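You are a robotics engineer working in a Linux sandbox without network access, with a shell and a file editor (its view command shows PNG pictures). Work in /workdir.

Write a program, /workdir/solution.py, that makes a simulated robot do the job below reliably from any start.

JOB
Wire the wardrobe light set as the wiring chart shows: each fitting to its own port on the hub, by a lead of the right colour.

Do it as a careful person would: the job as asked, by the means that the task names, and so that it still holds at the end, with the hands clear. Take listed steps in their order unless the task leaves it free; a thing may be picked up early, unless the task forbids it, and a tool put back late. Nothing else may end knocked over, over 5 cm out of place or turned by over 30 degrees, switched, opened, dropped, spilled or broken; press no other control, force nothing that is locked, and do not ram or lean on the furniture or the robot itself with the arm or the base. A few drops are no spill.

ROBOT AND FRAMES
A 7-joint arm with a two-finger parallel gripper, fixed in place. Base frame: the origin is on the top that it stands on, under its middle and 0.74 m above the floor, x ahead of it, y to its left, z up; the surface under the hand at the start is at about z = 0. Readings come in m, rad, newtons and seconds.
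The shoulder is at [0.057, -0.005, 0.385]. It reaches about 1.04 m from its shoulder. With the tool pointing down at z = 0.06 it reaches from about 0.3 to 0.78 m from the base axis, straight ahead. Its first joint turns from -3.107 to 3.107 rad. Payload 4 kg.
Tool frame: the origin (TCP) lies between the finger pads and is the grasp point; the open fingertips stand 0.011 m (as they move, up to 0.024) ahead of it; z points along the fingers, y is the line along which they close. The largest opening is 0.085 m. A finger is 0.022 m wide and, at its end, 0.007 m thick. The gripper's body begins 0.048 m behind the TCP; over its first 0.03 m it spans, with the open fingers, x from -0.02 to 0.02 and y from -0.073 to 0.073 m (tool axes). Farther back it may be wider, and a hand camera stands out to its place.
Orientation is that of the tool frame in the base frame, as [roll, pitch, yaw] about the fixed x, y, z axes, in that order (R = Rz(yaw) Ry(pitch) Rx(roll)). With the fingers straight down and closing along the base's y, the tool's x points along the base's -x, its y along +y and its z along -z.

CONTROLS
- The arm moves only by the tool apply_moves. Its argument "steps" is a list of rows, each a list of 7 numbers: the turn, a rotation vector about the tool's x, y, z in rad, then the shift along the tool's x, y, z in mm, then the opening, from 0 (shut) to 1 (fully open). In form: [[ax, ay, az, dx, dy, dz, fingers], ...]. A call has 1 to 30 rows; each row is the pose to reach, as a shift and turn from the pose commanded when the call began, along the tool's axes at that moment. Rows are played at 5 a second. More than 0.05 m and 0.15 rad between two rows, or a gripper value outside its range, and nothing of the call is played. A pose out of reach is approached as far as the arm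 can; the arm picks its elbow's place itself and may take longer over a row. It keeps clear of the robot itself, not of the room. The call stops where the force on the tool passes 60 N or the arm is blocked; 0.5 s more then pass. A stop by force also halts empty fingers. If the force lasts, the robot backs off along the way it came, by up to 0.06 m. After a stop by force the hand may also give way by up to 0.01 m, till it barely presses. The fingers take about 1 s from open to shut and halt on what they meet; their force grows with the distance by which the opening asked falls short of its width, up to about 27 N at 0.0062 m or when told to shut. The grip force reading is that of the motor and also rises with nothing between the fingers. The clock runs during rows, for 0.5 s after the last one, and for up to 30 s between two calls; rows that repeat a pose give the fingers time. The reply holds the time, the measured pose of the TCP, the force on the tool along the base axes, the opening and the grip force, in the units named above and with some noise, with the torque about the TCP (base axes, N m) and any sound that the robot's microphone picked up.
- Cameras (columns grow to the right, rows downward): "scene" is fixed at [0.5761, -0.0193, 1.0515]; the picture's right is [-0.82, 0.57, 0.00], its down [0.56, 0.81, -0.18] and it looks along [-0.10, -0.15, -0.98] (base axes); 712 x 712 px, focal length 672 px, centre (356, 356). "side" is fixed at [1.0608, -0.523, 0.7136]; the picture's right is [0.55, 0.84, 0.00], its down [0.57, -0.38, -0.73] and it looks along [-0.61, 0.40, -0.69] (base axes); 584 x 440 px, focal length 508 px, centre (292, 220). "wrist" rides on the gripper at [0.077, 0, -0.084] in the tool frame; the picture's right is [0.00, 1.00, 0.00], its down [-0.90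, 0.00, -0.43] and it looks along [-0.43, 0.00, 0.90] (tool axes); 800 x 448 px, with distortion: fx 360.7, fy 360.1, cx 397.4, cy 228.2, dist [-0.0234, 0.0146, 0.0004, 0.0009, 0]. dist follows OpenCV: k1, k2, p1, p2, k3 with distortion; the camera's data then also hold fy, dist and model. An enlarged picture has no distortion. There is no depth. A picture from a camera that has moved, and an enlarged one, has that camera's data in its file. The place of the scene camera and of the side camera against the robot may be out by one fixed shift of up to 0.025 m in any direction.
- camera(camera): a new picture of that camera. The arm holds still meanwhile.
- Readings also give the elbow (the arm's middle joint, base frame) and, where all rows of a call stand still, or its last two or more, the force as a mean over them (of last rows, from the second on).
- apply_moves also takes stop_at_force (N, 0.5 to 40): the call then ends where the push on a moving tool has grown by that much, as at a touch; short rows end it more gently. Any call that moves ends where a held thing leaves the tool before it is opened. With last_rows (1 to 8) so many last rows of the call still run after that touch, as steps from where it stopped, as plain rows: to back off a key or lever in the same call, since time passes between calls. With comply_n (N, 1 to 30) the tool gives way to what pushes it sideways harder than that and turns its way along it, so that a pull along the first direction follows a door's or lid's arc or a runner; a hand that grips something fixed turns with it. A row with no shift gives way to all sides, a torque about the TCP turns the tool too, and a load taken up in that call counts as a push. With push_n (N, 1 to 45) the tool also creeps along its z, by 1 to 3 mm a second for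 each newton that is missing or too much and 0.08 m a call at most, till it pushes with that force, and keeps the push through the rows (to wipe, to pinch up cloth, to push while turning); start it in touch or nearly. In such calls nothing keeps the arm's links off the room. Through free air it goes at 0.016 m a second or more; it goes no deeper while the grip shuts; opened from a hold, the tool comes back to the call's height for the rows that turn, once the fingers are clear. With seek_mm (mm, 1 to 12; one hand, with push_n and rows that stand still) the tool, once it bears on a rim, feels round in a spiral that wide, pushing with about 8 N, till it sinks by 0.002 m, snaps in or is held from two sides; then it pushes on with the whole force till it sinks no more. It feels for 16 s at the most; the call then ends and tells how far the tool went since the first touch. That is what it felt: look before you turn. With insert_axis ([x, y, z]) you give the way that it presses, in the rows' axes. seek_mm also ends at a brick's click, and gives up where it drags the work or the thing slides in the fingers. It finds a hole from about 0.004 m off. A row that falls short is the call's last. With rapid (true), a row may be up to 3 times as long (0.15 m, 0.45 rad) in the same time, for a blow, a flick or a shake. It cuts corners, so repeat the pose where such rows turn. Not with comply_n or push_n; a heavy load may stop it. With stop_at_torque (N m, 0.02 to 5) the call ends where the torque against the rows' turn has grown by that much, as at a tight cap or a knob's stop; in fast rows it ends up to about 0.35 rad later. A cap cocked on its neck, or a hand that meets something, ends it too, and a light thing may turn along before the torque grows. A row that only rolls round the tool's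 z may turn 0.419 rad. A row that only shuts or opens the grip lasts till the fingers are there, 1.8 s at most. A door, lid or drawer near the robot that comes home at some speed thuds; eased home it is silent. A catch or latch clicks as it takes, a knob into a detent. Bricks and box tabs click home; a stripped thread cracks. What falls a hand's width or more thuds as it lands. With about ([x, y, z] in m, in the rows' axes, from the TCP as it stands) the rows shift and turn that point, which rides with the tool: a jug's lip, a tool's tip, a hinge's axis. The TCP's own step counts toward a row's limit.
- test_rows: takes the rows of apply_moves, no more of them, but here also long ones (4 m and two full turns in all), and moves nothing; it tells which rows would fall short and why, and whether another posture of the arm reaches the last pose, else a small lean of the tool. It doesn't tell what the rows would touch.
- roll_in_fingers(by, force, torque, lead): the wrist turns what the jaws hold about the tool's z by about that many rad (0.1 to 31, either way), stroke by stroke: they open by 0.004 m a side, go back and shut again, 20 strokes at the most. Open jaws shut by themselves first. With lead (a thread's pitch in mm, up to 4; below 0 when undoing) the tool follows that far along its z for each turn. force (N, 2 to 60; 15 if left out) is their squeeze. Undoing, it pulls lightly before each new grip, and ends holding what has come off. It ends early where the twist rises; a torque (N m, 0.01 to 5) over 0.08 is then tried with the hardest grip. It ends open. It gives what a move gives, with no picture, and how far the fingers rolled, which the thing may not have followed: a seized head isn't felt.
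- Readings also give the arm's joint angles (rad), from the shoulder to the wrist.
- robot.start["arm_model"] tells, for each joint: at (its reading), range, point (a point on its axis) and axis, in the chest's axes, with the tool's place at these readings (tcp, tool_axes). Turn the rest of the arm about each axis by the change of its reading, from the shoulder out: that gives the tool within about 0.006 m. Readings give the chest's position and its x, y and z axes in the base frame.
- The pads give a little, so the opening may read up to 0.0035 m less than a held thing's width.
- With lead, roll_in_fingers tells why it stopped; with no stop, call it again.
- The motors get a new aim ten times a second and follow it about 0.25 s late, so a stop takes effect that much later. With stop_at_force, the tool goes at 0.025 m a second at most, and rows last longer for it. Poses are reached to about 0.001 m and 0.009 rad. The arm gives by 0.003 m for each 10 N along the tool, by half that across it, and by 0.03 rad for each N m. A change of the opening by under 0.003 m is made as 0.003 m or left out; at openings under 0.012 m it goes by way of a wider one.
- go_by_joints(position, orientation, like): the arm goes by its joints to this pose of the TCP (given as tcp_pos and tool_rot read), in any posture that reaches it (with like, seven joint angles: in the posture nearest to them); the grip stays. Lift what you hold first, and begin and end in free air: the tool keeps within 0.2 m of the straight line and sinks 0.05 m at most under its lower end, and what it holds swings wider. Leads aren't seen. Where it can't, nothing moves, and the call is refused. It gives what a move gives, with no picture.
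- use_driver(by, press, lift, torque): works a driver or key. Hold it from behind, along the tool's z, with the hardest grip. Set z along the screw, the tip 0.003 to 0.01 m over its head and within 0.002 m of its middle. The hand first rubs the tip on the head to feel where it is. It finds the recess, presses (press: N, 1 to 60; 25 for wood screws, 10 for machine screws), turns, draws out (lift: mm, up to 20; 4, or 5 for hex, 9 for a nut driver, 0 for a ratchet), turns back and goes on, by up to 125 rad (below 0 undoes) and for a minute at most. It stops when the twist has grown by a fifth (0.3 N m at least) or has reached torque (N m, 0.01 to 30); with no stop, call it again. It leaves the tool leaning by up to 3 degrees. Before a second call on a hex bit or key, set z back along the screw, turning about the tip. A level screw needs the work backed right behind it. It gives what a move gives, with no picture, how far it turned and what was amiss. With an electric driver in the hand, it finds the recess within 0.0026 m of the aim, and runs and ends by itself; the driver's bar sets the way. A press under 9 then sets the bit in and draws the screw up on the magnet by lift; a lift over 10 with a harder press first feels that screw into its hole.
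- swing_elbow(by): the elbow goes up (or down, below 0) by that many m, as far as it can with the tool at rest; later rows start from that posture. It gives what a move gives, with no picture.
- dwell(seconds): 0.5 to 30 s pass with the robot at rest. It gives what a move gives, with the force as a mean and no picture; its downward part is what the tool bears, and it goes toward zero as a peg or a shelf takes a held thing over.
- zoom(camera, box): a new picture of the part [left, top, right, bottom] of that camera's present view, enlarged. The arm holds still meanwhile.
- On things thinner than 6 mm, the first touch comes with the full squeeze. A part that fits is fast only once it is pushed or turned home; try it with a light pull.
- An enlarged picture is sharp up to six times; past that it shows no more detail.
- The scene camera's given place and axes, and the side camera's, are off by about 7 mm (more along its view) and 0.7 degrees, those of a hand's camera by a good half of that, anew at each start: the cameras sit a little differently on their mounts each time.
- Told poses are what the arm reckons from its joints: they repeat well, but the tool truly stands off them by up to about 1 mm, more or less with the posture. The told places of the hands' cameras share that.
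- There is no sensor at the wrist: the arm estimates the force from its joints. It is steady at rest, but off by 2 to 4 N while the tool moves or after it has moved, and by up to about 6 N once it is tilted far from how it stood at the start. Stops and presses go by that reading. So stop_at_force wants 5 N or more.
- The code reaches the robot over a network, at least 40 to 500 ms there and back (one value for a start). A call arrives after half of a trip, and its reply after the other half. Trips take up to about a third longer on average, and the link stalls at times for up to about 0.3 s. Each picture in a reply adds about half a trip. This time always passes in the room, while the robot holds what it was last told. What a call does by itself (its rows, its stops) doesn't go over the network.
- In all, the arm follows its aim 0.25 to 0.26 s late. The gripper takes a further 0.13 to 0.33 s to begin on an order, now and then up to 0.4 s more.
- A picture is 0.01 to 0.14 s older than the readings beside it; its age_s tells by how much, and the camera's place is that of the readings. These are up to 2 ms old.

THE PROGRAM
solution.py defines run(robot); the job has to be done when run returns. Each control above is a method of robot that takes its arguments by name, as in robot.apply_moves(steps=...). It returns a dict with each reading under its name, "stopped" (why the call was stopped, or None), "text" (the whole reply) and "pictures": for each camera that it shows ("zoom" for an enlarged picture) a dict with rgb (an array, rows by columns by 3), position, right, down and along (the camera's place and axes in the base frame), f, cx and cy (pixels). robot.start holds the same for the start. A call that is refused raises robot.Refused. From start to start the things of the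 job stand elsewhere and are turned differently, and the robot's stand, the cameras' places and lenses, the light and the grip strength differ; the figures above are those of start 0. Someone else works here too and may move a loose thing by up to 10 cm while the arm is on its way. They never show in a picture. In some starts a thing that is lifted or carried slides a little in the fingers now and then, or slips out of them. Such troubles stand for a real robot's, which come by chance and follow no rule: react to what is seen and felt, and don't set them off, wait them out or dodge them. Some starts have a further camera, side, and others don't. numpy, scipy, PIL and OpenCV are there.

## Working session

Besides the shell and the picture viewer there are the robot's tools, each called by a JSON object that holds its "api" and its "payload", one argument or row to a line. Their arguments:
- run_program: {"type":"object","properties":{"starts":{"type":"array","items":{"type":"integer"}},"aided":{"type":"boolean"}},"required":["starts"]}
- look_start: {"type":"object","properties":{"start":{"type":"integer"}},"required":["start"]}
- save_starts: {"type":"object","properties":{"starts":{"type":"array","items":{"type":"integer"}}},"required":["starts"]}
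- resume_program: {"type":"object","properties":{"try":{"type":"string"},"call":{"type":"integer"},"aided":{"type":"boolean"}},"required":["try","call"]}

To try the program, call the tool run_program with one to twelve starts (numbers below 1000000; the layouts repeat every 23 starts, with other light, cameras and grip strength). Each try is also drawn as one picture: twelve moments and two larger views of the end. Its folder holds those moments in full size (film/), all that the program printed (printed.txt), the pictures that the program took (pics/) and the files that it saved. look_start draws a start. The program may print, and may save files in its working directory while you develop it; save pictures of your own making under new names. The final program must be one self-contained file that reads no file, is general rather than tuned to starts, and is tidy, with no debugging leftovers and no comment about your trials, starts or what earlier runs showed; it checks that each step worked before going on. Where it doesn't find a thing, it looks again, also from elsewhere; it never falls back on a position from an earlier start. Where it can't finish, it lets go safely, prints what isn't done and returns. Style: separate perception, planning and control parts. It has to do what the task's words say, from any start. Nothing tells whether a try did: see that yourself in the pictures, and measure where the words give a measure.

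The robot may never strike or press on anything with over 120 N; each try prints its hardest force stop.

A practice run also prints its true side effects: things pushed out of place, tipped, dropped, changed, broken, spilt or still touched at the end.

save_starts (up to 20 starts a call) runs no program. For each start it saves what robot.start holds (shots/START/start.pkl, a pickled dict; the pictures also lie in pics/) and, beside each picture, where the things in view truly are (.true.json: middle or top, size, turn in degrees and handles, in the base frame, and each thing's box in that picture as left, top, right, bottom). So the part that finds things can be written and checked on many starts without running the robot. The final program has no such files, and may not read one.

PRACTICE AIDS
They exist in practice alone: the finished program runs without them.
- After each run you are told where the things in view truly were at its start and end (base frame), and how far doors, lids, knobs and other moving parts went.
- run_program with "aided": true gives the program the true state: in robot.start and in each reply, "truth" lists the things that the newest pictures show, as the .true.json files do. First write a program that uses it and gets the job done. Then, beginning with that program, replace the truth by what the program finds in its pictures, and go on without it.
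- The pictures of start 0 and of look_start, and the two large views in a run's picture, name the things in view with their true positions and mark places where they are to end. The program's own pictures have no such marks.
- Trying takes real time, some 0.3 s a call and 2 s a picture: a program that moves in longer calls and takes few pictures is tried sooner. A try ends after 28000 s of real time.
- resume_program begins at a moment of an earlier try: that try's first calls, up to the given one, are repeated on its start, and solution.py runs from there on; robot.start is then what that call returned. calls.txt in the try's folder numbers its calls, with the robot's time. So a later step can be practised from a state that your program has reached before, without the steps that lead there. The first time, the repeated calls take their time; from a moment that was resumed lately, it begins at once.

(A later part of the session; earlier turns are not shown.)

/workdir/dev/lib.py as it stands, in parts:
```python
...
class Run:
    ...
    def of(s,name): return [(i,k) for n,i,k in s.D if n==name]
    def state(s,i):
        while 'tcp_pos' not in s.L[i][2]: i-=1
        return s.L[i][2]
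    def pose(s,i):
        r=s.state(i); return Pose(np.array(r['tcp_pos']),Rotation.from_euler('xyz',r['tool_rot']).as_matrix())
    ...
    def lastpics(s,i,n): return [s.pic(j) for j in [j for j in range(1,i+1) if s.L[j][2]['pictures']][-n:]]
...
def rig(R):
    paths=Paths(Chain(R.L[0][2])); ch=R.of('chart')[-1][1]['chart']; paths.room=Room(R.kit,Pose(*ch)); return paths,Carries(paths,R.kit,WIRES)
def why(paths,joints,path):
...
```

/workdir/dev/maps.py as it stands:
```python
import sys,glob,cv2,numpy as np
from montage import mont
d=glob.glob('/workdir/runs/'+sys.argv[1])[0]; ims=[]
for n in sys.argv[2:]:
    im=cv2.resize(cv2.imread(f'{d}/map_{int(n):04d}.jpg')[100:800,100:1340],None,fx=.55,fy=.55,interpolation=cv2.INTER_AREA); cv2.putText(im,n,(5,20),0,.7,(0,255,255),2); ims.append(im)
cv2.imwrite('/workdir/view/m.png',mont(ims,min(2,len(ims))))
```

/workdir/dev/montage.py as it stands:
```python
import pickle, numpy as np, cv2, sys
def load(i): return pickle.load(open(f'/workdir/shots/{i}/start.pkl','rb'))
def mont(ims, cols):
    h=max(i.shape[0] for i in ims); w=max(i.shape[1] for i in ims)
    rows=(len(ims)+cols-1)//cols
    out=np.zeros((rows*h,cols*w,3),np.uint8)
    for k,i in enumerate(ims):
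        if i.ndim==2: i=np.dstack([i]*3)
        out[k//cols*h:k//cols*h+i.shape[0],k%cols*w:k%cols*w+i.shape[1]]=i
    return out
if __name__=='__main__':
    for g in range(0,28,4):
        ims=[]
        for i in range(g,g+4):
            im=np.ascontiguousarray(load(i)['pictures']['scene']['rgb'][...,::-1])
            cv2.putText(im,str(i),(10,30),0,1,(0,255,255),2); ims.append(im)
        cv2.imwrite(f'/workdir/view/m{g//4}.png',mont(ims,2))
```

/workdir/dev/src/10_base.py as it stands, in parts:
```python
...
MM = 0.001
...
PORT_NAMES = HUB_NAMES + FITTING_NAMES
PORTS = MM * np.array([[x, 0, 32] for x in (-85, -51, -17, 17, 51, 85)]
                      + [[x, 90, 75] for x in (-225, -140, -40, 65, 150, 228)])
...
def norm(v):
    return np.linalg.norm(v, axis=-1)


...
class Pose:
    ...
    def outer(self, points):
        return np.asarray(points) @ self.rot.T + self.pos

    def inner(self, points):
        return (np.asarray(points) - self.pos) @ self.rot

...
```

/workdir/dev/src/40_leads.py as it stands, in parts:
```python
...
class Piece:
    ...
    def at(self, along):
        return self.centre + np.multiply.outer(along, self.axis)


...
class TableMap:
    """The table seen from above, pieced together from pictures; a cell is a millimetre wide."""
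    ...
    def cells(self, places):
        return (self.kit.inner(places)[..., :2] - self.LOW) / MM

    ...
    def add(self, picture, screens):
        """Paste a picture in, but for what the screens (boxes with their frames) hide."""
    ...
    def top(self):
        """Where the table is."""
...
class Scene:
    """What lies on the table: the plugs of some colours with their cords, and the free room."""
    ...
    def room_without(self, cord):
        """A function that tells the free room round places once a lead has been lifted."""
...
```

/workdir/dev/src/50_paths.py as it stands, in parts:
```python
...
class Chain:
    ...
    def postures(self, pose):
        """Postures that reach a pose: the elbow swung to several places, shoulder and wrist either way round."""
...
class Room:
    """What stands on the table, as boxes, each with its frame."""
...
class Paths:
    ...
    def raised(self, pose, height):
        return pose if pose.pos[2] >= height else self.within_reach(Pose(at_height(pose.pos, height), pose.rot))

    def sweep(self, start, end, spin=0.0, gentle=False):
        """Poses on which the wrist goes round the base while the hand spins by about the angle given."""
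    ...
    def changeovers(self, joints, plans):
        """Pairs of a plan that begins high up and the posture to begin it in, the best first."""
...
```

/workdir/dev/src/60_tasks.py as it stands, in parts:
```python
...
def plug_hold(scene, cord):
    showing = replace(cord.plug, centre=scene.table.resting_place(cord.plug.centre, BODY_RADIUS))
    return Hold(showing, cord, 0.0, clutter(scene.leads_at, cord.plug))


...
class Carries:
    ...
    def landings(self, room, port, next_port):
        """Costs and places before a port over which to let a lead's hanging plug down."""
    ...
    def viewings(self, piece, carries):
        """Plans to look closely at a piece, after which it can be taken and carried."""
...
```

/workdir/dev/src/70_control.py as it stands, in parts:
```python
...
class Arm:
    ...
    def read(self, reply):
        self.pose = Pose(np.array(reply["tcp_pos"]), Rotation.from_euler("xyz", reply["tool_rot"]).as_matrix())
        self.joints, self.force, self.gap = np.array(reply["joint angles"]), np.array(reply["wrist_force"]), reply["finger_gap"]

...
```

View /workdir/view/m.png

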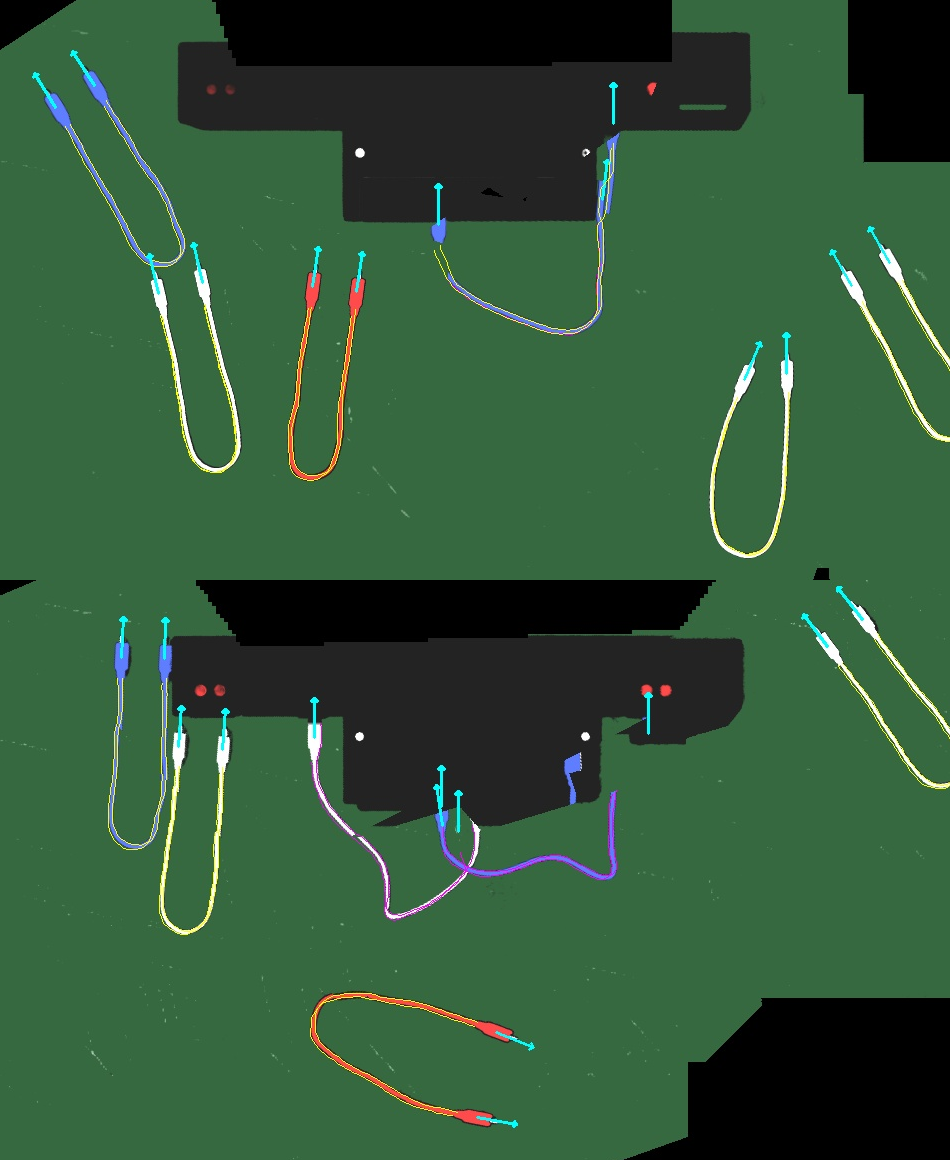

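```bash
cd /workdir/dev; cat > t11.py <<'E'
from lib import *
import sys,glob,os
for d in sorted(glob.glob('/workdir/runs/'+sys.argv[1]+'*')):
    R=Run(os.path.basename(d))
    for i,k in R.of('piece'):
        g=k['got']
        if g and not g[3]:
            for j in range(i+1,min(i+14,len(R.L))):
                n,a,r=R.L[j]
                if n=='zoom': break
                if n=='apply_moves' and a['steps'][-1][-1]==0:
                    p=R.pose(j); tip=p.outer(MM*np.array([[11,0,23.7],[-11,0,23.7]]))[:,2].min()
                    print(R.name,j,'r %.2f'%norm(g[1][:2]),'h %.1f'%(g[1][2]*1e3),'tilt %.2f'%np.arccos(-p.rot[2,2]),'tip %.1f'%(tip*1e3),'gap %.1f'%(r['finger_gap']*1e3),'Fz',R.L[j-2][2]['wrist_force'][2],R.L[j-1][2]['wrist_force'][2],r['wrist_force'][2],'ff',r['finger_force'], 'STOP' if R.L[j-1][2]['stopped'] else '')
                    break
    print(R.name,'t',R.state(len(R.L)-1)['t'])
E
python t11.py 015
```

```text
015_start10 39 r 0.73 h 1.8 tilt 0.00 tip -0.3 gap 2.8 Fz 0.0 0.8 2.5 ff 30.3 
015_start10 387 r 0.92 h 1.8 tilt 0.75 tip -0.2 gap 2.4 Fz 0.1 4.4 1.3 ff 30.6 
015_start10 t 1120.0
015_start11 42 r 0.56 h 1.8 tilt 0.01 tip 0.7 gap 3.0 Fz -0.1 3.1 3.8 ff 31.4 
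015_start11 150 r 0.29 h 1.8 tilt 0.25 tip 0.4 gap 1.9 Fz 0.0 5.1 4.4 ff 30.6 
015_start11 323 r 0.70 h 3.3 tilt 0.01 tip 1.6 gap 2.2 Fz -0.1 2.0 1.9 ff 30.4 
015_start11 507 r 0.73 h 2.8 tilt 0.25 tip 1.0 gap 1.9 Fz 0.5 2.7 2.9 ff 31.1 
015_start11 538 r 0.75 h 3.3 tilt 0.24 tip 1.3 gap 2.2 Fz -0.9 1.3 1.3 ff 30.8 
015_start11 609 r 0.65 h 62.8 tilt 0.30 tip 57.6 gap 3.0 Fz 0.3 1.0 0.5 ff 30.7 
015_start11 t 1229.2
015_start14 276 r 0.41 h 1.8 tilt 0.00 tip 0.7 gap 2.8 Fz -0.3 6.6 4.5 ff 27.9 
015_start14 453 r 0.81 h 1.8 tilt 0.25 tip 1.2 gap 2.4 Fz -0.2 3.3 3.0 ff 28.1 
015_start14 485 r 0.36 h 5.8 tilt 0.10 tip 2.7 gap 2.8 Fz -0.1 1.4 1.2 ff 28.2 
015_start14 t 1258.5
015_start15 189 r 0.33 h 2.3 tilt 0.00 tip 0.7 gap 2.9 Fz -2.4 -0.7 -1.4 ff 30.8 
015_start15 317 r 0.41 h 1.8 tilt 0.00 tip 0.5 gap 2.9 Fz -1.8 1.9 1.0 ff 30.4 
015_start15 572 r 0.31 h 45.8 tilt 0.18 tip 48.1 gap 1.9 Fz -0.7 -1.2 -1.1 ff 31.0 
015_start15 t 1207.8
015_start16 51 r 0.31 h 1.8 tilt 0.00 tip 0.4 gap 3.1 Fz -1.4 6.2 3.2 ff 28.0 
015_start16 82 r 0.27 h 5.3 tilt 0.10 tip 1.6 gap 2.8 Fz -0.7 1.0 0.7 ff 27.9 
015_start16 262 r 0.29 h 1.8 tilt 0.01 tip 0.9 gap 2.8 Fz -1.3 -0.5 -0.7 ff 27.9 STOP
015_start16 t 1438.5
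015_start17 263 r 0.62 h 2.8 tilt 0.00 tip 0.7 gap 3.0 Fz -1.9 -0.1 0.0 ff 32.1 
015_start17 297 r 0.77 h 1.8 tilt 0.25 tip 0.3 gap 1.9 Fz -1.3 2.9 3.2 ff 31.9 
015_start17 327 r 0.75 h 2.8 tilt 0.25 tip 0.5 gap 2.2 Fz -3.4 1.2 -0.2 ff 32.2 
015_start17 t 1031.8
015_start2 64 r 0.64 h 1.8 tilt 0.00 tip 0.3 gap 2.9 Fz 0.1 3.8 3.5 ff 43.7 
015_start2 179 r 0.56 h 5.3 tilt 0.00 tip 2.6 gap 2.3 Fz 1.1 1.8 2.2 ff 44.1 
015_start2 282 r 0.74 h 1.8 tilt 0.00 tip 0.5 gap 2.9 Fz 1.2 1.2 1.0 ff 44.0 
015_start2 344 r 0.63 h 3.8 tilt 0.00 tip 1.3 gap 2.9 Fz 0.8 2.4 2.6 ff 43.9 
015_start2 425 r 0.83 h 1.8 tilt 0.26 tip 0.3 gap 2.1 Fz 0.3 1.2 1.9 ff 43.2 
015_start2 452 r 0.83 h 1.8 tilt 0.75 tip 0.2 gap 1.6 Fz -0.4 1.9 2.7 ff 43.8 
015_start2 486 r 0.81 h 3.3 tilt 0.50 tip 1.1 gap 1.6 Fz 0.0 1.3 1.4 ff 44.2 
015_start2 518 r 0.81 h 1.8 tilt 0.50 tip 0.1 gap 1.6 Fz -0.2 3.2 4.4 ff 43.7 
015_start2 570 r 0.81 h 1.8 tilt 0.50 tip 0.0 gap 1.6 Fz 0.2 2.8 2.5 ff 43.9 
015_start2 602 r 0.83 h 2.8 tilt 0.75 tip 0.7 gap 2.1 Fz -0.1 1.3 -0.1 ff 44.0 
015_start2 634 r 0.83 h 1.8 tilt 0.50 tip 0.1 gap 1.6 Fz -0.6 4.3 3.8 ff 44.1 
015_start2 t 1275.3
015_start4 78 r 0.34 h 3.8 tilt 0.15 tip 2.5 gap 0.3 Fz 0.4 1.0 1.1 ff 30.4 
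015_start4 106 r 0.36 h 1.8 tilt 0.25 tip 0.6 gap 2.4 Fz -0.5 4.2 3.1 ff 29.7 
015_start4 t 988.1
015_start6 194 r 0.54 h 1.8 tilt 0.00 tip 0.2 gap 2.7 Fz 0.7 2.3 4.2 ff 35.4 
015_start6 298 r 0.77 h 1.8 tilt 0.00 tip 0.2 gap 2.7 Fz -0.2 2.3 1.5 ff 36.3 
015_start6 329 r 0.85 h 3.3 tilt 0.25 tip 1.4 gap 0.8 Fz -0.3 -0.8 -0.4 ff 35.6 
015_start6 357 r 0.78 h 1.8 tilt 0.25 tip 0.3 gap 2.3 Fz 0.5 0.2 -0.2 ff 35.5 
015_start6 405 r 0.92 h 1.8 tilt 0.50 tip 0.0 gap 1.9 Fz -2.5 0.9 0.8 ff 35.9 
015_start6 458 r 0.90 h 1.8 tilt 0.75 tip 0.2 gap 2.3 Fz -1.5 0.1 2.7 ff 36.0 
015_start6 t 1204.0
015_start7 47 r 0.58 h 1.8 tilt 0.00 tip 0.3 gap 2.7 Fz -0.5 4.1 3.2 ff 43.4 
015_start7 230 r 0.66 h 3.8 tilt 0.00 tip 1.8 gap 1.5 Fz 0.3 1.1 1.0 ff 43.6 
015_start7 259 r 0.65 h 3.8 tilt 0.01 tip 1.3 gap 2.0 Fz -2.0 -0.2 0.0 ff 43.7 
015_start7 292 r 0.66 h 3.8 tilt 0.16 tip 2.0 gap 0.8 Fz -1.0 0.1 0.5 ff 43.7 
015_start7 323 r 0.64 h 4.3 tilt 0.01 tip 2.0 gap 1.3 Fz -1.7 -0.9 -0.8 ff 43.9 
015_start7 t 1184.0
015_start8 198 r 0.37 h 4.3 tilt 0.00 tip 1.8 gap 2.8 Fz 1.8 -0.1 -0.1 ff 43.6 
015_start8 t 849.4
015_start9 76 r 0.51 h 1.8 tilt 0.00 tip 0.2 gap 2.8 Fz -0.5 1.2 3.0 ff 30.9 
015_start9 265 r 0.45 h 2.3 tilt 0.00 tip 0.3 gap 3.1 Fz -0.8 2.2 2.2 ff 31.3 
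015_start9 293 r 0.39 h 42.8 tilt 0.32 tip 39.8 gap 2.5 Fz -0.3 0.8 0.8 ff 31.4 
015_start9 325 r 0.40 h 3.3 tilt 0.01 tip 0.7 gap 2.8 Fz -1.4 1.1 1.1 ff 30.3 
015_start9 425 r 0.74 h 3.3 tilt 0.25 tip 0.7 gap 2.0 Fz 0.2 1.2 1.2 ff 30.8 
015_start9 452 r 0.73 h 1.8 tilt 0.00 tip 0.2 gap 2.8 Fz 0.0 -0.6 -0.1 ff 30.7 
015_start9 487 r 0.83 h 1.8 tilt 0.50 tip -0.1 gap 2.5 Fz -2.0 2.3 1.6 ff 31.2 
015_start9 t 1265.0
```

```bash
cd /workdir/runs; awk -F'[][ ]' '$2>=240 && $2<=400' 015_start10/log.txt | grep -v "unreachable.*False" | cut -c1-200; echo; awk -F'[][ ]' '$2>=272 && $2<=272' 015_start10/log.txt | cut -c1-200;  ls 015_start10 015_start6 015_start15 | grep map | tr '\n' ' '
```

```text
[241 514s] held [-2.7 -0.  19.2] 0.005 -> [-2.8  0.6 19.1] 0.056
[241 514s] line_up HINGE roll 0.32 hole [ 0.5 -0.2  0. ]
[246 524s] wiggle None [-0.4 -1.6  0.7] F [ -2.  -13.3   1.4]
[247 525s] gap [] 4.5 [-0.011  0.023]
[252 531s] press 0.0108 [-0.4, 0.9, 0.8] F[-1, -14, -1] s0 | [-0.3, 1.3, 0.7] F[-2, -18, 2] s0 | [-0.1, 4.1, 0.3] F[-4, -16, 3] s0 | [-0.1, 5.6, 0.1] F[-5, -24, 4] s1 | [-0.2, 5.6, 0.1] F[-1, 0, 0] s1
[255 533s] gap ['body'] -0.6 [ 0.004 -0.001]
[255 533s] DID finish [1, 3, 4, 6, 7, 11] 
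[272 568s] scene 5 r302,-180:368 r134,-269:368 b-378,90:368 b-420,104:364 w409,-110:364x3.0 w367,-91:364x3.0
[272 568s] unreachable blue True [-378   90    5] 2
[272 568s] unreachable blue True [-420  104    5] 2
[272 568s] begin SETBACK no lead that is needed can be reached
[291 611s] scene 5 r302,-182:368 r130,-269:368 b-378,91:368 b-420,104:368 w408,-111:364x3.0 w367,-93:364x3.0
[291 611s] unreachable blue True [-378   91    5] 2
[291 611s] unreachable blue True [-420  104    5] 2
[291 611s] begin SETBACK no lead that is needed can be reached
[306 649s] scene 4 r302,-180:368 r131,-269:368 b-420,104:368 b-378,90:368 w367,-92:364x3.0 w406,-107:368x3.0
[306 649s] unreachable blue True [-378   90    5] 2
[306 649s] unreachable blue True [-420  104    5] 2
[306 650s] begin SETBACK no lead that is needed can be reached
[324 691s] scene 5 r133,-269:368 r302,-181:368 b-378,89:364 b-421,102:364 w408,-110:364x3.0 w368,-92:364x3.0
[324 692s] unreachable blue True [-377   89    5] 2
[324 692s] unreachable blue True [-420  103    5] 2
[324 696s] begin SETBACK no lead that is needed can be reached
[338 727s] scene 4 r302,-181:368 r133,-269:368 b-379,88:364 b-420,102:364 w407,-111:364x3.0 w367,-92:364x3.0
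[338 727s] unreachable blue True [-378   89    5] 2
[338 727s] unreachable blue True [-419  102    5] 2
[338 727s] begin SETBACK no lead that is needed can be reached
[354 762s] scene 4 r303,-182:368 r134,-268:364 b-378,90:368 b-420,104:364 w368,-93:364x3.0 w409,-111:364x2.8
[354 762s] unreachable blue True [-378   90    5] 2
[354 762s] unreachable blue True [-420  104    5] 2
[354 762s] begin SETBACK no lead that is needed can be reached
[371 794s] posture True [-0.41  0.66  0.    0.84 -0.21  1.58  1.61]
[374 800s] scene 5 r302,-180:368 r132,-269:368 b-378,90:368 b-420,104:368 w407,-109:364x3.0 w365,-91:364x3.0
[374 800s] unreachable blue True [-378   90    5] 2
[374 800s] unreachable blue True [-420  104    5] 2
[376 812s] posture True [-0.96  1.09 -1.2   0.53 -2.48 -1.15  0.52]
[380 816s] piece blue False [ 0.8109 -0.4299  0.0018] moved [0.  1.2 0. ] axis [0.9883 0.1525 0.    ] clutter 0.01
[387 824s] took pitch -0.74 gap 0.0024 [ 3.4 -0.  28. ] z 0.0247 [-0.9 -2.9  1.3] cost 9.0
[392 852s] DID begin [1, 3, 4, 6, 7, 11] 
[394 863s] posture True [-0.63  0.23  0.    1.56  2.7  -1.32 -1.83]

[272 568s] scene 5 r302,-180:368 r134,-269:368 b-378,90:368 b-420,104:364 w409,-110:364x3.0 w367,-91:364x3.0
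[272 568s] unreachable blue True [-378   90    5] 2
[272 568s] unreachable blue True [-420  104    5] 2
[272 568s] unreachable blue False [-458  -82    1] None
[272 568s] unreachable blue False [-430  -67    1] None
[272 568s] unreachable blue False [-473  -53    1] None
[272 568s] unreachable blue False [-414  -34    1] None
[272 568s] unreachable blue False [-461  -19    1] None
[272 568s] unreachable blue False [-407    0    1] None
[272 568s] unreachable blue False [-450   14    1] None
[272 568s] unreachable blue False [-396   34    1] None
[272 568s] unreachable blue False [-438   48    1] None
[272 568s] begin SETBACK no lead that is needed can be reached
map_0028.jpg map_0055.jpg map_0085.jpg map_0125.jpg map_0151.jpg map_0191.jpg map_0225.jpg map_0272.jpg map_0291.jpg map_0306.jpg map_0324.jpg map_0338.jpg map_0354.jpg map_0374.jpg map_0407.jpg map_0440.jpg map_0478.jpg map_0512.jpg map_0550.jpg map_0578.jpg map_0036.jpg map_0062.jpg map_0103.jpg map_0131.jpg map_0177.jpg map_0210.jpg map_0259.jpg map_0306.jpg map_0340.jpg map_0373.jpg map_0416.jpg map_0446.jpg map_0452.jpg map_0457.jpg map_0468.jpg map_0479.jpg map_0492.jpg map_0500.jpg map_0512.jpg map_0522.jpg map_0537.jpg map_0547.jpg map_0560.jpg map_0581.jpg map_0593.jpg map_0597.jpg map_0608.jpg map_0613.jpg map_0623.jpg map_0633.jpg map_0645.jpg map_0038.jpg map_0070.jpg map_0107.jpg map_0141.jpg map_0183.jpg map_0213.jpg map_0242.jpg map_0286.jpg map_0319.jpg map_0346.jpg map_0377.jpg map_0393.jpg map_0423.jpg map_0446.jpg map_0474.jpg map_0498.jpg map_0538.jpg map_0569.jpg map_0608.jpg map_0641.jpg 
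```

```bash
cd /workdir/dev; awk -F'[][ ]' '$2>=400 && $2<=470' ../runs/015_start15/log.txt | cut -c1-170; python maps.py '015_start15' 36 416 452 581
```

```text
[416 916s] scene 5 r-403,-166:368 r-341,-126:368 w-537,0:360 w-361,-26:360
[417 935s] posture True [ 0.35  0.84 -1.47  1.12 -2.39 -1.74 -2.09]
[421 938s] piece white True [0.2814 0.4505 0.0059] moved [-0.7 -1.1  0.4] axis [ 0.8476 -0.5304 -0.0174] clutter 0.00
[427 943s] took pitch 0.24 gap 0.0109 [-4.1 -0.  20.8] z 0.0271 [-1.   1.   0.2] cost 4.1
[430 962s] held [-4.1 -0.  20.8] 0.241 -> [-4.6  0.5 20.5] 0.303
[430 962s] line_up 3 roll 0.00 hole [0.2 0.1 0.1]
[435 978s] wiggle None [ 0.1 -0.7 -0.5] F [  1.4 -13.6   1.5]
[436 979s] gap [] 4.7 [-0.007  0.033]
[440 986s] press 0.0109 [-0.4, 1.3, 0.0] F[2, -16, 1] s0 | [-0.1, 4.1, -0.4] F[1, -17, -1] s0 | [-0.3, 6.3, -0.3] F[1, -22, -1] s1 | [-0.3, 6.4, -0.3] F[0, -2, -2] s1
[443 989s] gap ['body'] -0.6 [ 0.005 -0.002]
[443 989s] DID begin [1, 2, 3, 4, 5, 6, 7, 10, 11] 
[446 994s] scene 1
[452 1007s] scene 3 w-140,-203:364
[452 1007s] finish SETBACK no lead that is needed can be reached
[454 1018s] posture True [ 0.94 -0.03  0.    1.78 -0.04  1.31 -1.21]
[457 1023s] scene 1 w-142,-204:360
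[468 1043s] scene 4 w-140,-203:356
[468 1043s] finish SETBACK no lead that is needed can be reached
```

View /workdir/view/m.png

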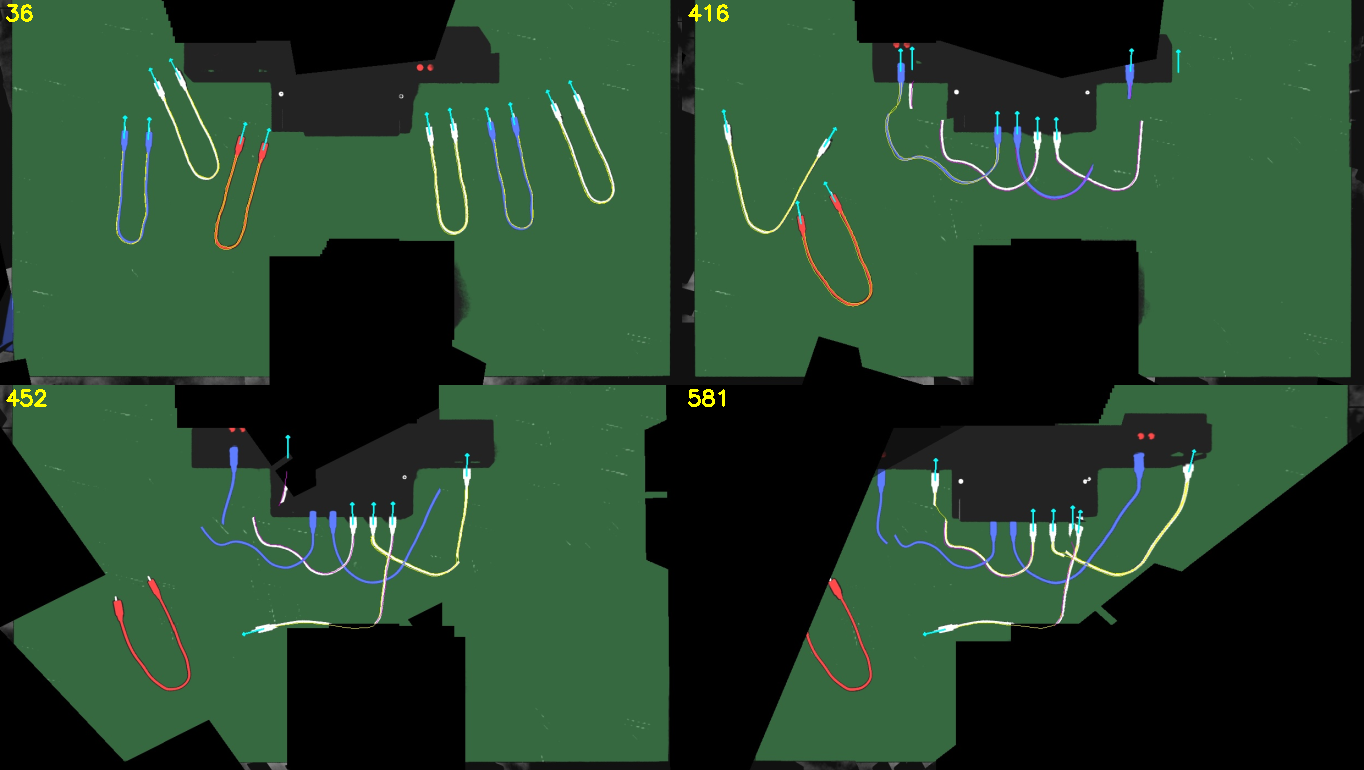

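```bash
cd /workdir/dev; cat t10.py; cat util.py | head -40
```

```text
# offline dry run of planning on run 013's first survey
from lib import *
R=Run('013'); paths=Paths(Chain(R.L[0][2])); ch=Pose(*R.of('chart')[-1][1]['chart']); paths.room=Room(R.kit,ch)
wires=[Wire(h,6+i,c) for i,(h,c) in enumerate(zip((1,3,0,5,2,4),('blue','white','red','white','blue','white')))]
C=Carries(paths,R.kit,wires); table=TableMap(R.kit)
for p in R.lastpics(32,10): table.add(p,paths.room.screens)
t=time.time(); s=Scene(table,COLOURS,{}); print(time.time()-t,[(c.plug.colour,round(s.crossings(c),1)) for c in s.loose])
t=time.time(); O=first_end_options(s,[wires[i] for i in (0,1,4,5)],wires,10); print(time.time()-t,len(O))
for c,w,h in sorted(O,key=lambda o:o[0]):
    if h.piece.is_plug or abs(h.ahead-.203)<.007: print(round(c,1),w,h.piece.is_plug,h.piece.colour,R.kit.inner(h.piece.centre),round(h.clutter,2))
c,w,h=min([o for o in O if o[2].piece.colour=='red'],key=lambda o:o[0])
j=np.array(R.state(32)['joint angles'])
car=partial(C.parkings,ahead=h.ahead,scene=s,room=s.room_without(h.cord))
t=time.time(); V=C.viewings(h.piece,car); print(time.time()-t,[(round(v.cost,1),np.round(R.kit.inner(v.onward[-1].pos),2)) for v in V[:16:2]])
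t=time.time(); b=paths.direct_approach(R.pose(32),j,V); print(time.time()-t,b and b.cost)
t=time.time(); b=paths.changeovers(j,V); print(time.time()-t,[x[0].cost for x in b])
print(len(C.lowerings(R.pose(488),None)),paths.best(np.array(R.state(488)['joint angles']),C.lowerings(R.pose(488),None)).cost)
for port in (0,6,11): b=paths.direct_approach(R.pose(32),j,C.revisits(port)); print(b and b.cost)
import glob,json,cv2,numpy as np,pickle
def loadpic(f):
    p=json.load(open(f[:-4]+'.json'))
    for k in ('position','right','down','along','dist'):
        if k in p: p[k]=np.array(p[k],float)
    p['rgb']=np.ascontiguousarray(cv2.imread(f)[...,::-1]); p['name']=f.split('/')[-1][:-4]
    return p
def loadrun(d): return [loadpic(f) for f in sorted(glob.glob(f'/workdir/runs/{d}*/pics/*.png'))]
def save(name,rgb): cv2.imwrite(f'/workdir/view/{name}.png',rgb[...,::-1] if rgb.ndim==3 else rgb)
def loadrec(d,images=False):
    d=sorted(glob.glob(f'/workdir/runs/{d}*'))[0]; f=open(d+'/rec.pkl','rb'); L=[]
    while True:
        try: L.append(pickle.load(f))
        except Exception: break
    files=sorted([x for x in glob.glob(d+'/pics/*.png') if '/000_' not in x],key=lambda x:int(x.split('/')[-1].split('_')[0])); i=0
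    for name,k,r in L:
        for c,p in r['pictures'].items():
            if name=='start': p['file']=f'{d}/pics/000_{c}.png'
            else: p['file']=files[i] if i<len(files) else None; i+=1
            if images: withrgb(p)
    return L
def withrgb(p):
    p['rgb']=np.ascontiguousarray(cv2.imread(p['file'])[...,::-1]); return p
def loaddump(d):
    f=open(sorted(glob.glob(f'/workdir/runs/{d}*'))[0]+'/dump.pkl','rb'); L=[]
    while True:
        try: L.append(pickle.load(f))
        except Exception: return L
```

```bash
cd /workdir/dev; cat >> lib.py <<'E'

def scene_at(R,i,colours=None):
    k=dict(R.of('scene'))[i]; paths,C=rig(R); paths.room=Room(R.kit,Pose(*R.of('chart')[-1][1]['chart']),k['ports']); table=TableMap(R.kit)
    for p in R.lastpics(i,k['n']): table.add(p,paths.room.screens)
    return paths,C,Scene(table,colours or k['colour'],k['ports']),np.array(R.state(i)['joint angles'])
def drawn(s):
    table=s.table
    im = np.uint8(np.clip(table.layers @ np.array([[255, 40, 40], [60, 90, 255], [255, 255, 255], [20, 70, 30]]) + 35 * (table.quality > 0)[..., None], 0, 255) * (0.5 + 0.5 * s.top[..., None]))
    for i, c in enumerate(s.loose + list(s.seated.values())):
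        cv2.polylines(im, [np.int32(table.cells(c.points)) + (2 if i % 2 else -2)], False, (255, 255, 0) if c.far_plug else (255, 0, 255), 1)
        a, b = np.int32(table.cells(c.plug.at(np.array([0, .04])))); cv2.arrowedLine(im, tuple(map(int, a)), tuple(map(int, b)), (0, 255, 255) if i<len(s.loose) else (255,160,0), 2)
    return im[::-1]
E
cat > t12.py <<'E'
from lib import *
R=Run('015_start15'); paths,C,s,j=scene_at(R,416)
cord=[c for c in s.loose if c.plug.colour=='white'][1]; h=plug_hold(s,cord); room=s.room_without(cord)
L=C.landings(room,5,9); print([(round(c,1),R.kit.inner(p),p) for c,p in L])
for l in L:
    car=partial(C.loose_carries,port=5,landings=[l]); V=C.viewings(h.piece,car)
    b=paths.changeovers(j,V); print(len(V),[round(x[0].cost,1) for x in b])
    if not b:
        for v in V[:2]:
            high=paths.raised(v.path[0],paths.HIGH)
            for q in paths.chain.postures(high)[::3]: print('   ',np.round(q,2),why(paths,q,[high]+paths.sweep(high,v.path[0])+v.path+v.onward))
print(paths.chain.low,paths.chain.high)
E
python t12.py
```

```text
[(np.float64(0.8), array([ 0.309, -0.087,  0.   ]), array([ 0.223, -0.218,  0.   ])), (np.float64(1.2), array([-0.165, -0.127,  0.   ]), array([0.182, 0.255, 0.   ])), (np.float64(3.1), array([ 0.286, -0.195,  0.   ]), array([ 0.115, -0.195,  0.   ]))]
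8 [np.float64(8.5), np.float64(8.7), np.float64(8.7), np.float64(8.9), np.float64(9.7), np.float64(10.8)]
8 [np.float64(7.6), np.float64(7.7), np.float64(7.7), np.float64(7.7), np.float64(7.7), np.float64(7.7)]
8 [np.float64(11.0), np.float64(11.1), np.float64(11.1), np.float64(11.1), np.float64(11.5)]
[-3.054 -2.199 -3.054  0.035 -3.054 -2.042 -3.054] [3.054 2.199 3.054 2.531 3.054 2.042 3.054]
```

```bash
cd /workdir/dev; cat > t13.py <<'E'
from lib import *
import sys,glob,os
rows=[]
for d in sorted(sum((glob.glob('/workdir/runs/'+a+'*') for a in sys.argv[1:]),[])):
    R=Run(os.path.basename(d)); lines=open(d+'/log.txt').read().split('\n'); took=port=None; pend=None
    for l in lines:
        m=re.match(r'\[(\d+) \d+s\] (\w+) (.*)',l)
        if not m: continue
        i,w,rest=int(m[1]),m[2],m[3]
        if w=='took': took=i; port=None
        if w=='line_up' and port is None and 'roll' in rest: port=PORT_NAMES.index(rest.split(' roll')[0]); end=i
        if w=='DID' and rest.startswith('begin') and port is not None:
            P=[]
            for j in range(took+1,end):
                if R.L[j][0]=='apply_moves': P+=list(R.pose(j-1).outer(MM*np.array(R.L[j][1]['steps'])[:,3:6]))
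            P=np.array(P); k=np.flatnonzero(P[:,2]>0.365)[-1]; pend=(port,R.kit.inner(P[k])-PORTS[port])
        elif w=='scene' and pend and len(rest.split())>1:
            port,t=pend; pend=None; e=t[:2]*(1+.07/norm(t[:2]))
            c=[np.array([int(a),int(b)])*MM-PORTS[port,:2] for a,b in re.findall(r'(-?\d+),(-?\d+):',rest)]; a=min(c,key=lambda x:norm(x-e))
            rows.append((np.arctan2(t[0],-t[1]),norm(t[:2]),np.arctan2(a[0],-a[1]),norm(a),R.name,PORT_NAMES[port]))
for r in sorted(rows,key=lambda r:abs(r[0])): s=np.sign(r[0]); print('%.2f %.3f -> %.2f %.3f %s %s'%(s*r[0],r[1],s*r[2],*r[3:]))
E
python t13.py 014 015 | awk '{printf "%s %s>%s %s %s%s | ", $1,$2,$4,$5,substr($6,10),$7; if (NR%3==0) print ""}'
```

```text
0.00 0.243>0.30 0.287 102 | 0.00 0.243>-1.29 0.202 172 | 0.10 0.203>0.55 0.202 101 | 
0.10 0.246>0.17 0.293 93 | 0.20 0.203>0.30 0.208 112 | 0.20 0.241>0.45 0.203 111 | 
0.20 0.241>0.02 0.258 10B | 0.20 0.246>0.26 0.322 72 | 0.20 0.244>-0.70 0.339 71 | 
0.20 0.243>0.45 0.254 92 | 0.20 0.243>0.13 0.315 91 | 0.20 0.243>0.14 0.319 52 | 
0.30 0.203>0.30 0.310 1B | 0.30 0.206>0.12 0.270 1A | 0.30 0.241>0.25 0.369 61 | 
0.40 0.243>0.29 0.332 11 | 0.40 0.243>0.40 0.294 11B | 0.40 0.243>0.35 0.297 11IN | 
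0.40 0.242>0.41 0.339 73 | 0.40 0.242>0.22 0.345 171 | 0.40 0.243>0.42 0.338 173 | 
0.40 0.240>0.44 0.306 51 | 0.40 0.242>0.33 0.318 53 | 0.40 0.242>0.23 0.254 6A | 
0.40 0.243>0.11 0.286 62 | 0.40 0.250>0.43 0.290 14A | 0.40 0.246>0.37 0.304 7IN | 
0.40 0.243>0.13 0.284 7B | 0.40 0.243>0.59 0.248 7A | 0.40 0.242>0.70 0.297 1IN | 
0.40 0.242>0.36 0.345 103 | 0.40 0.243>0.35 0.311 9B | 0.40 0.241>0.49 0.286 9IN | 
0.40 0.243>0.42 0.295 113 | 0.40 0.246>0.39 0.291 5A | 0.40 0.243>-0.02 0.243 5IN | 
0.40 0.243>0.34 0.319 17B | 0.40 0.242>0.47 0.297 17A | 0.40 0.242>0.60 0.374 17IN | 
0.40 0.203>0.26 0.272 5B | 0.50 0.246>0.49 0.311 13 | 0.50 0.242>0.47 0.270 11A | 
0.50 0.244>0.35 0.290 63 | 0.50 0.242>0.58 0.343 141 | 0.50 0.248>0.60 0.383 14B | 
0.50 0.244>0.39 0.307 8IN | 0.50 0.243>0.43 0.295 4IN | 0.50 0.281>0.40 0.310 21 | 
0.60 0.243>0.50 0.296 12 | 0.60 0.201>0.52 0.228 14IN | 0.70 0.283>0.68 0.348 81 | 
0.70 0.203>0.52 0.255 9A | 0.80 0.208>0.85 0.208 6B | 0.80 0.243>0.78 0.324 10IN | 
0.80 0.243>0.95 0.323 143 | 0.80 0.243>0.77 0.297 163 | 0.80 0.243>0.79 0.305 3A | 
0.90 0.243>0.80 0.295 6IN | 0.90 0.243>0.77 0.325 16IN | 0.90 0.250>0.80 0.256 10A | 
0.90 0.242>0.90 0.293 142 | 0.90 0.240>1.26 0.226 3IN | 1.00 0.243>0.85 0.324 16A | 
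1.00 0.201>0.91 0.291 151 | 1.00 0.244>0.81 0.315 42 | 1.00 0.203>0.95 0.274 4A | 
1.10 0.283>1.48 0.321 82 | 1.10 0.282>1.11 0.342 8B | 1.10 0.283>1.14 0.327 15B | 
1.10 0.279>0.84 0.303 153 | 1.10 0.243>1.13 0.299 161 | 1.10 0.241>1.05 0.319 33 | 
1.20 0.241>1.52 0.271 43 | 1.20 0.283>1.09 0.360 16B | 1.20 0.241>1.10 0.313 83 | 
1.20 0.281>1.11 0.323 152 | 1.21 0.283>1.32 0.312 31 | 1.30 0.203>1.15 0.291 15A | 
1.30 0.245>1.24 0.273 22 | 1.30 0.282>1.48 0.323 3B | 1.31 0.281>1.33 0.313 162 | 
1.40 0.279>1.50 0.302 41 | 1.40 0.206>1.37 0.248 2B | 1.40 0.202>1.27 0.217 32 | 
1.50 0.243>1.59 0.261 8A | 1.50 0.243>1.50 0.302 4B | 
```

```bash
cd /workdir/dev; cat > t14.py <<'E'
import sys,glob,os,re,numpy as np
rows=[]
for d in sorted(sum((glob.glob('/workdir/runs/'+a+'*') for a in sys.argv[1:]),[])):
    L=open(d+'/log.txt').read().split('\n')
    for k,l in enumerate(L):
        if ' wiggle ' in l and 'gap []' in L[k+1]:
            w=[float(x) for x in re.findall(r'-?\d+\.\d*',l.split('wiggle')[1])]; g=[float(x) for x in re.findall(r'-?\d+\.\d*',L[k+1].split('gap')[1])] or [np.nan]*3
            nxt=L[k+2]; last=re.findall(r'\[(-?[\d.]+), (-?[\d.]+), (-?[\d.]+)\] F',nxt); fin=re.findall(r"body'\] (-?[\d.]+)",L[k+3])
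            port=L[k-1].split('line_up')[-1].split('roll')[0]
            rows.append((g[0],-w[1],w[4],nxt.split()[2],len(last),last and last[-1][1],fin and fin[0],d[-9:],l.split()[0],port,g[1:]))
rows.sort(key=lambda r:-r[0] if r[0]==r[0] else -99)
for r in rows[:32]: print(*r)
print(len(rows),np.nanpercentile([r[0] for r in rows],[0,5,25,50,75,90]),np.percentile([r[1] for r in rows],[0,5,25,50,75,90,95,100]))
E
python t14.py 014 015;  awk -F'[][ ]' '$2>=285 && $2<=340' ../runs/015_start16/log.txt | cut -c1-170
```

```text
5.6 3.0 -12.3 touch 0 [] [] 5_start16 [313  1  [0.017, 0.18]
5.6 1.6 -9.4 touch 0 [] [] 5_start16 [329  1  [-0.002, -0.111]
5.5 1.9 -9.9 touch 0 [] [] 5_start16 [321  1  [0.013, 0.103]
5.0 1.9 -11.3 touch 0 [] [] 5_start11 [363  B  [0.008, 0.016]
5.0 2.1 -11.4 touch 0 [] [] 15_start2 [106  B  [-0.005, -0.003]
4.8 2.4 -13.4 touch 0 [] [] 5_start14 [563  DRAWER  [0.004, 0.024]
4.8 1.3 -11.2 touch 0 [] [] 5_start16 [305  1  [0.006, 0.09]
4.7 1.2 -11.4 touch 0 [] [] 14_start3 [610  3  [0.008, 0.023]
4.7 1.1 -10.7 press 4 5.0 -1.1 14_start5 [233  HINGE  [0.005, -0.012]
4.7 1.2 -10.7 touch 0 [] [] 5_start14 [555  DRAWER  [0.007, -0.008]
4.7 1.4 -14.1 press 3 8.0 -0.2 5_start15 [79  HINGE  [0.003, 0.139]
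4.7 0.7 -13.6 press 4 6.4 -0.6 5_start15 [435  3  [-0.007, 0.033]
4.7 1.4 -11.5 press 4 5.2 -0.6 15_start9 [700  DRIVER  [-0.0, 0.003]
4.6 1.6 -10.9 press 4 5.8 -0.3 14_start1 [293  HINGE  [0.002, 0.032]
4.6 1.7 -11.5 press 4 5.7 -0.5 14_start3 [513  IN  [-0.004, 0.016]
4.6 1.4 -11.5 press 4 5.4 -0.6 14_start5 [122  B  [0.0, 0.014]
4.6 1.3 -12.0 press 5 5.7 -0.8 14_start5 [635  3  [-0.009, 0.016]
4.6 0.7 -10.8 press 4 6.7 -0.2 5_start16 [481  LEFT DOOR  [0.009, 0.064]
4.6 1.2 -11.5 press 4 5.5 -0.2 15_start9 [600  3  [-0.005, 0.007]
4.5 1.3 -11.7 press 4 6.3 -0.6 14_start5 [51  1  [-0.002, 0.055]
4.5 1.6 -10.4 press 4 5.6 -0.9 14_start5 [442  IN  [-0.0, 0.014]
4.5 1.6 -13.3 press 5 5.6 -0.6 5_start10 [246  HINGE  [-0.011, 0.023]
4.5 1.6 -9.5 press 4 6.0 -0.7 5_start14 [161  HINGE  [-0.005, 0.02]
4.5 3.8 -19.4 press 3 6.4 -0.8 5_start14 [571  DRAWER  [0.008, 0.088]
4.5 1.6 -12.9 press 4 6.5 -0.6 5_start16 [405  SPOT  [0.01, 0.06]
4.5 1.7 -13.9 press 4 4.6 -0.3 5_start16 [524  IN  [-0.009, 0.013]
4.5 1.8 -12.9 press 5 6.2 -1.1 15_start6 [660  DRIVER  [-0.003, 0.018]
4.5 1.8 -13.6 press 4 5.9 -1.0 15_start7 [444  A  [-0.001, 0.029]
4.5 0.8 -15.1 press 3 3.7 1.0 15_start8 [479  DRAWER  [0.014, 0.004]
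4.4 1.1 -12.7 press 3 3.9 1.3 14_start5 [200  2  [0.002, 0.009]
4.4 1.4 -11.4 press 5 6.4 0.3 5_start10 [428  B  [-0.003, 0.065]
4.4 1.0 -13.8 press 4 5.2 -0.6 15_start4 [557  DRIVER  [-0.002, 0.006]
180 [0.6 1.4 3.  3.7 4.3 4.6] [-2.   -1.3   0.4   1.    1.4   1.7   1.91  3.8 ]
[285 702s] scene 5 r-382,52:368 r-425,-157:368 b-374,120:368x0.8 b-331,124:368x0.6 w448,-372:368 w385,-97:356 w377,-343:368 w346,-78:356
[289 712s] piece white True [ 0.2316 -0.3587  0.0071] moved [ 0.9 -1.4  1.6] axis [ 0.9343 -0.3562 -0.0121] clutter 0.00
[296 719s] took pitch 0.24 gap 0.0109 [-5.4 -0.  20.2] z 0.028 [0.3 0.8 0.3] cost 4.4
[300 744s] held [-5.4 -0.  20.2] 0.237 -> [-5.2 -0.4 20.4] 0.324
[300 744s] line_up 1 roll -0.08 hole [0.2 0.3 0.2]
[305 759s] wiggle None [-0.4 -1.3 -1.1] F [ -1.4 -11.2   1.5]
[306 761s] gap [] 4.8 [0.006 0.09 ]
[306 761s] touch [-3.  -0.4 18.3]
[308 766s] held [-3.  -0.4 18.3] 0.324 -> [-3.1 -0.4 18.2] 0.269
[308 766s] line_up 1 roll -0.08 hole [0.2 0.4 0.2]
[313 783s] wiggle None [-0.3 -3.  -0.3] F [ -1.3 -12.3   2.6]
[314 784s] gap [] 5.6 [0.017 0.18 ]
[314 784s] touch [-1.  -0.4 16.2]
[316 789s] held [-1.  -0.4 16.2] 0.269 -> [-2.4 -0.7 15. ] 0.215
[316 789s] line_up 1 roll -0.08 hole [0.3 0.4 0.3]
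[321 806s] wiggle None [-0.3 -1.9 -2.2] F [ 0.3 -9.9 -1. ]
[322 807s] gap [] 5.5 [0.013 0.103]
[322 807s] touch [-0.2 -0.7 12.9]
[324 812s] held [-0.2 -0.7 12.9] 0.215 -> [-2.6 -1.2 10.9] 0.363
[324 812s] line_up 1 roll -0.08 hole [0.4 0.4 0.3]
[329 829s] wiggle None [-0.  -1.6 -1.1] F [ 0.4 -9.4 -1.8]
[330 830s] gap [] 5.6 [-0.002 -0.111]
[330 830s] touch [-0.4 -1.2  9. ]
[331 834s] begin SETBACK the pin did not go into the port
```

```bash
cd /workdir/dev; cat > t15.py <<'E'
import sys,glob,os,re,numpy as np
np.set_printoptions(precision=3,suppress=True)
rows=[]
num=lambda s:[float(x) for x in re.findall(r'-?\d+\.\d*',s)]
for d in sorted(sum((glob.glob('/workdir/runs/'+a+'*') for a in sys.argv[1:]),[])):
    L=open(d+'/log.txt').read().split('\n'); first=None
    for k,l in enumerate(L):
        if '] took' in l: first=None; fresh=True
        if '] held' in l and 'None' not in l:
            v=num(l.split('held')[1]); first=first or v[:4]; now=v[4:]
        if 'gap []' in l and fresh and 'None' not in l:
            g=num(l.split('gap')[1]); w=num(L[k-1].split('wiggle')[1]); fresh=False
            rows.append([first[3],now[3]-first[3],now[0]-first[0],now[1],g[2],g[1],w[0],w[2],w[3],w[5]])
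A=np.array(rows); print('pitch0 dpitch dx y tiltz tiltx wx wz Fx Fz'); print(A.mean(0)); print(A.std(0)); print(np.corrcoef(A.T)[[1,4]]); print(np.polyfit(A[:,1],A[:,4],1))
print(A[np.argsort(-np.abs(A[:,1]))[:12]])
E
python t15.py 014 015; grep -n "" ../runs/015_start4/printed.txt; grep -B8 -A3 "no way on" ../runs/015_start4/log.txt | cut -c1-200; tail -12 ../runs/015_start6/log.txt | cut -c1-250
```

```text
pitch0 dpitch dx y tiltz tiltx wx wz Fx Fz
[ 0.014  0.019 -0.048  0.034  0.027  0.001 -0.08   0.543  0.122  2.088]
[0.085 0.022 0.549 0.529 0.022 0.006 0.265 0.454 1.454 2.039]
[[ 0.446  1.    -0.138 -0.01  -0.008  0.016  0.11  -0.204 -0.044  0.071]
 [ 0.316 -0.008  0.178  0.111  1.     0.065 -0.039 -0.156 -0.121  0.006]]
[-0.008  0.027]
[[-0.002  0.088 -0.6    0.3   -0.005  0.002 -0.3    0.6   -0.4    4.2  ]
 [ 0.237  0.087  0.2   -0.4    0.09   0.006 -0.4   -1.1   -1.4    1.5  ]
 [-0.007  0.084 -0.5   -0.4    0.02   0.013  0.1    0.4    0.6    2.4  ]
 [ 0.112  0.072 -1.4    0.7    0.065 -0.003  0.7    0.3   -3.     2.6  ]
 [-0.006  0.07  -1.1    0.4    0.023  0.002 -0.6    0.5    0.3    1.9  ]
 [ 0.117  0.069 -0.5   -0.6    0.006 -0.002  0.1    0.2    1.5    0.3  ]
 [ 0.121  0.067  0.1   -0.3   -0.014  0.003  0.1    0.4   -0.5    1.7  ]
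 [ 0.115  0.066  0.1   -0.     0.026 -0.001  0.2    0.2    0.2    5.9  ]
 [ 0.241  0.062 -0.5    0.5    0.033 -0.007  0.1   -0.5    1.4    1.5  ]
 [ 0.244  0.059  0.    -0.6    0.021  0.001  0.2   -0.2    0.3    1.2  ]
 [-0.005  0.059 -0.8    0.4    0.028  0.002  0.     0.5    0.7   -0.3  ]
 [ 0.123  0.058 -0.1   -0.3    0.055 -0.002 -0.1    0.5    1.1    4.5  ]]
1:Setback: the arm has no way on from here.
2:Setback: the fingers shut to 0.3 mm.
3:Done: every fitting is wired to its port.
[13 28s] calib 4 6 [ 0.3188 -0.1185 -0.0001] [-5.9011  3.9149 -2.0316 -1.8549  0.5722  3.8867] 0.03
[15 32s] calib 5 9 [ 0.3187 -0.1188 -0.0001] [-6.4357  3.0134 -1.17   -1.3621  0.2721  3.9333] 0.04
[17 56s] chart [-0.0724  0.1722 -0.    ] 0.76
[17 56s] read 1b 3w 0r 5w 2b 4w
[32 109s] scene 5 r-178,-53:364 r-135,-60:368 b257,43:368x3.0 b-375,112:368x3.0 b-412,87:368x2.8 b301,40:368x3.0 w-250,51:364 w344,132:364 w385,150:364 w192,-58:356 w228,-36:356 w-294,53:360
[34 127s] posture True [-2.21  0.44 -1.71  1.72 -2.66 -1.61  0.36]
[38 131s] piece white True [ 0.1361 -0.2561  0.0063] moved [ 2.9 -1.3  0.8] axis [ 0.9907 -0.1273 -0.0486] clutter 0.00
[45 136s] took pitch 0.12 gap 0.0108 [-4.2  0.  19.8] z 0.0265 [ 0.1 -0.8  2.4] cost 4.6
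[45 136s] begin SETBACK the arm has no way on from here
[66 182s] scene 5 r-178,-54:368 r-136,-62:368 b-414,88:368x3.0 b-377,112:368x3.0 b257,41:364x2.5 b300,39:368x3.0 w-250,51:360 w383,150:364 w342,132:364 w198,-55:368 w-293,52:360 w392,-8:368
[71 191s] piece red False [0.2847 0.1905 0.0038] moved [ 0.8 -0.5  2. ] axis [-0.7674 -0.634  -0.0961] clutter 0.00
[78 198s] take SETBACK the fingers shut to 0.3 mm
[673 1421s] gap ['body'] 0.5 [-0.008 -0.122]
[674 1422s] gap ['body'] 0.6 [ 0.018 -0.117]
[675 1422s] gap ['body'] -0.1 [ 0.005 -0.066]
[676 1423s] gap ['body'] -0.3 [ 0.019 -0.066]
[677 1424s] gap ['body'] -0.5 [ 0.007 -0.038]
[678 1425s] gap ['body'] 0.0 [-0.018 -0.088]
[679 1425s] gap ['body'] -0.7 [-0.004  0.058]
[680 1426s] gap ['body'] -1.5 [ 0.026 -0.064]
[681 1427s] gap ['body'] -0.3 [ 0.009 -0.022]
[683 1430s] gap ['body'] -0.5 [-0.001 -0.09 ]
[683 1430s] DID inspect [0, 1, 2, 3, 4, 5, 6, 7, 8, 9, 10, 11] 
[684 1430s] END
```

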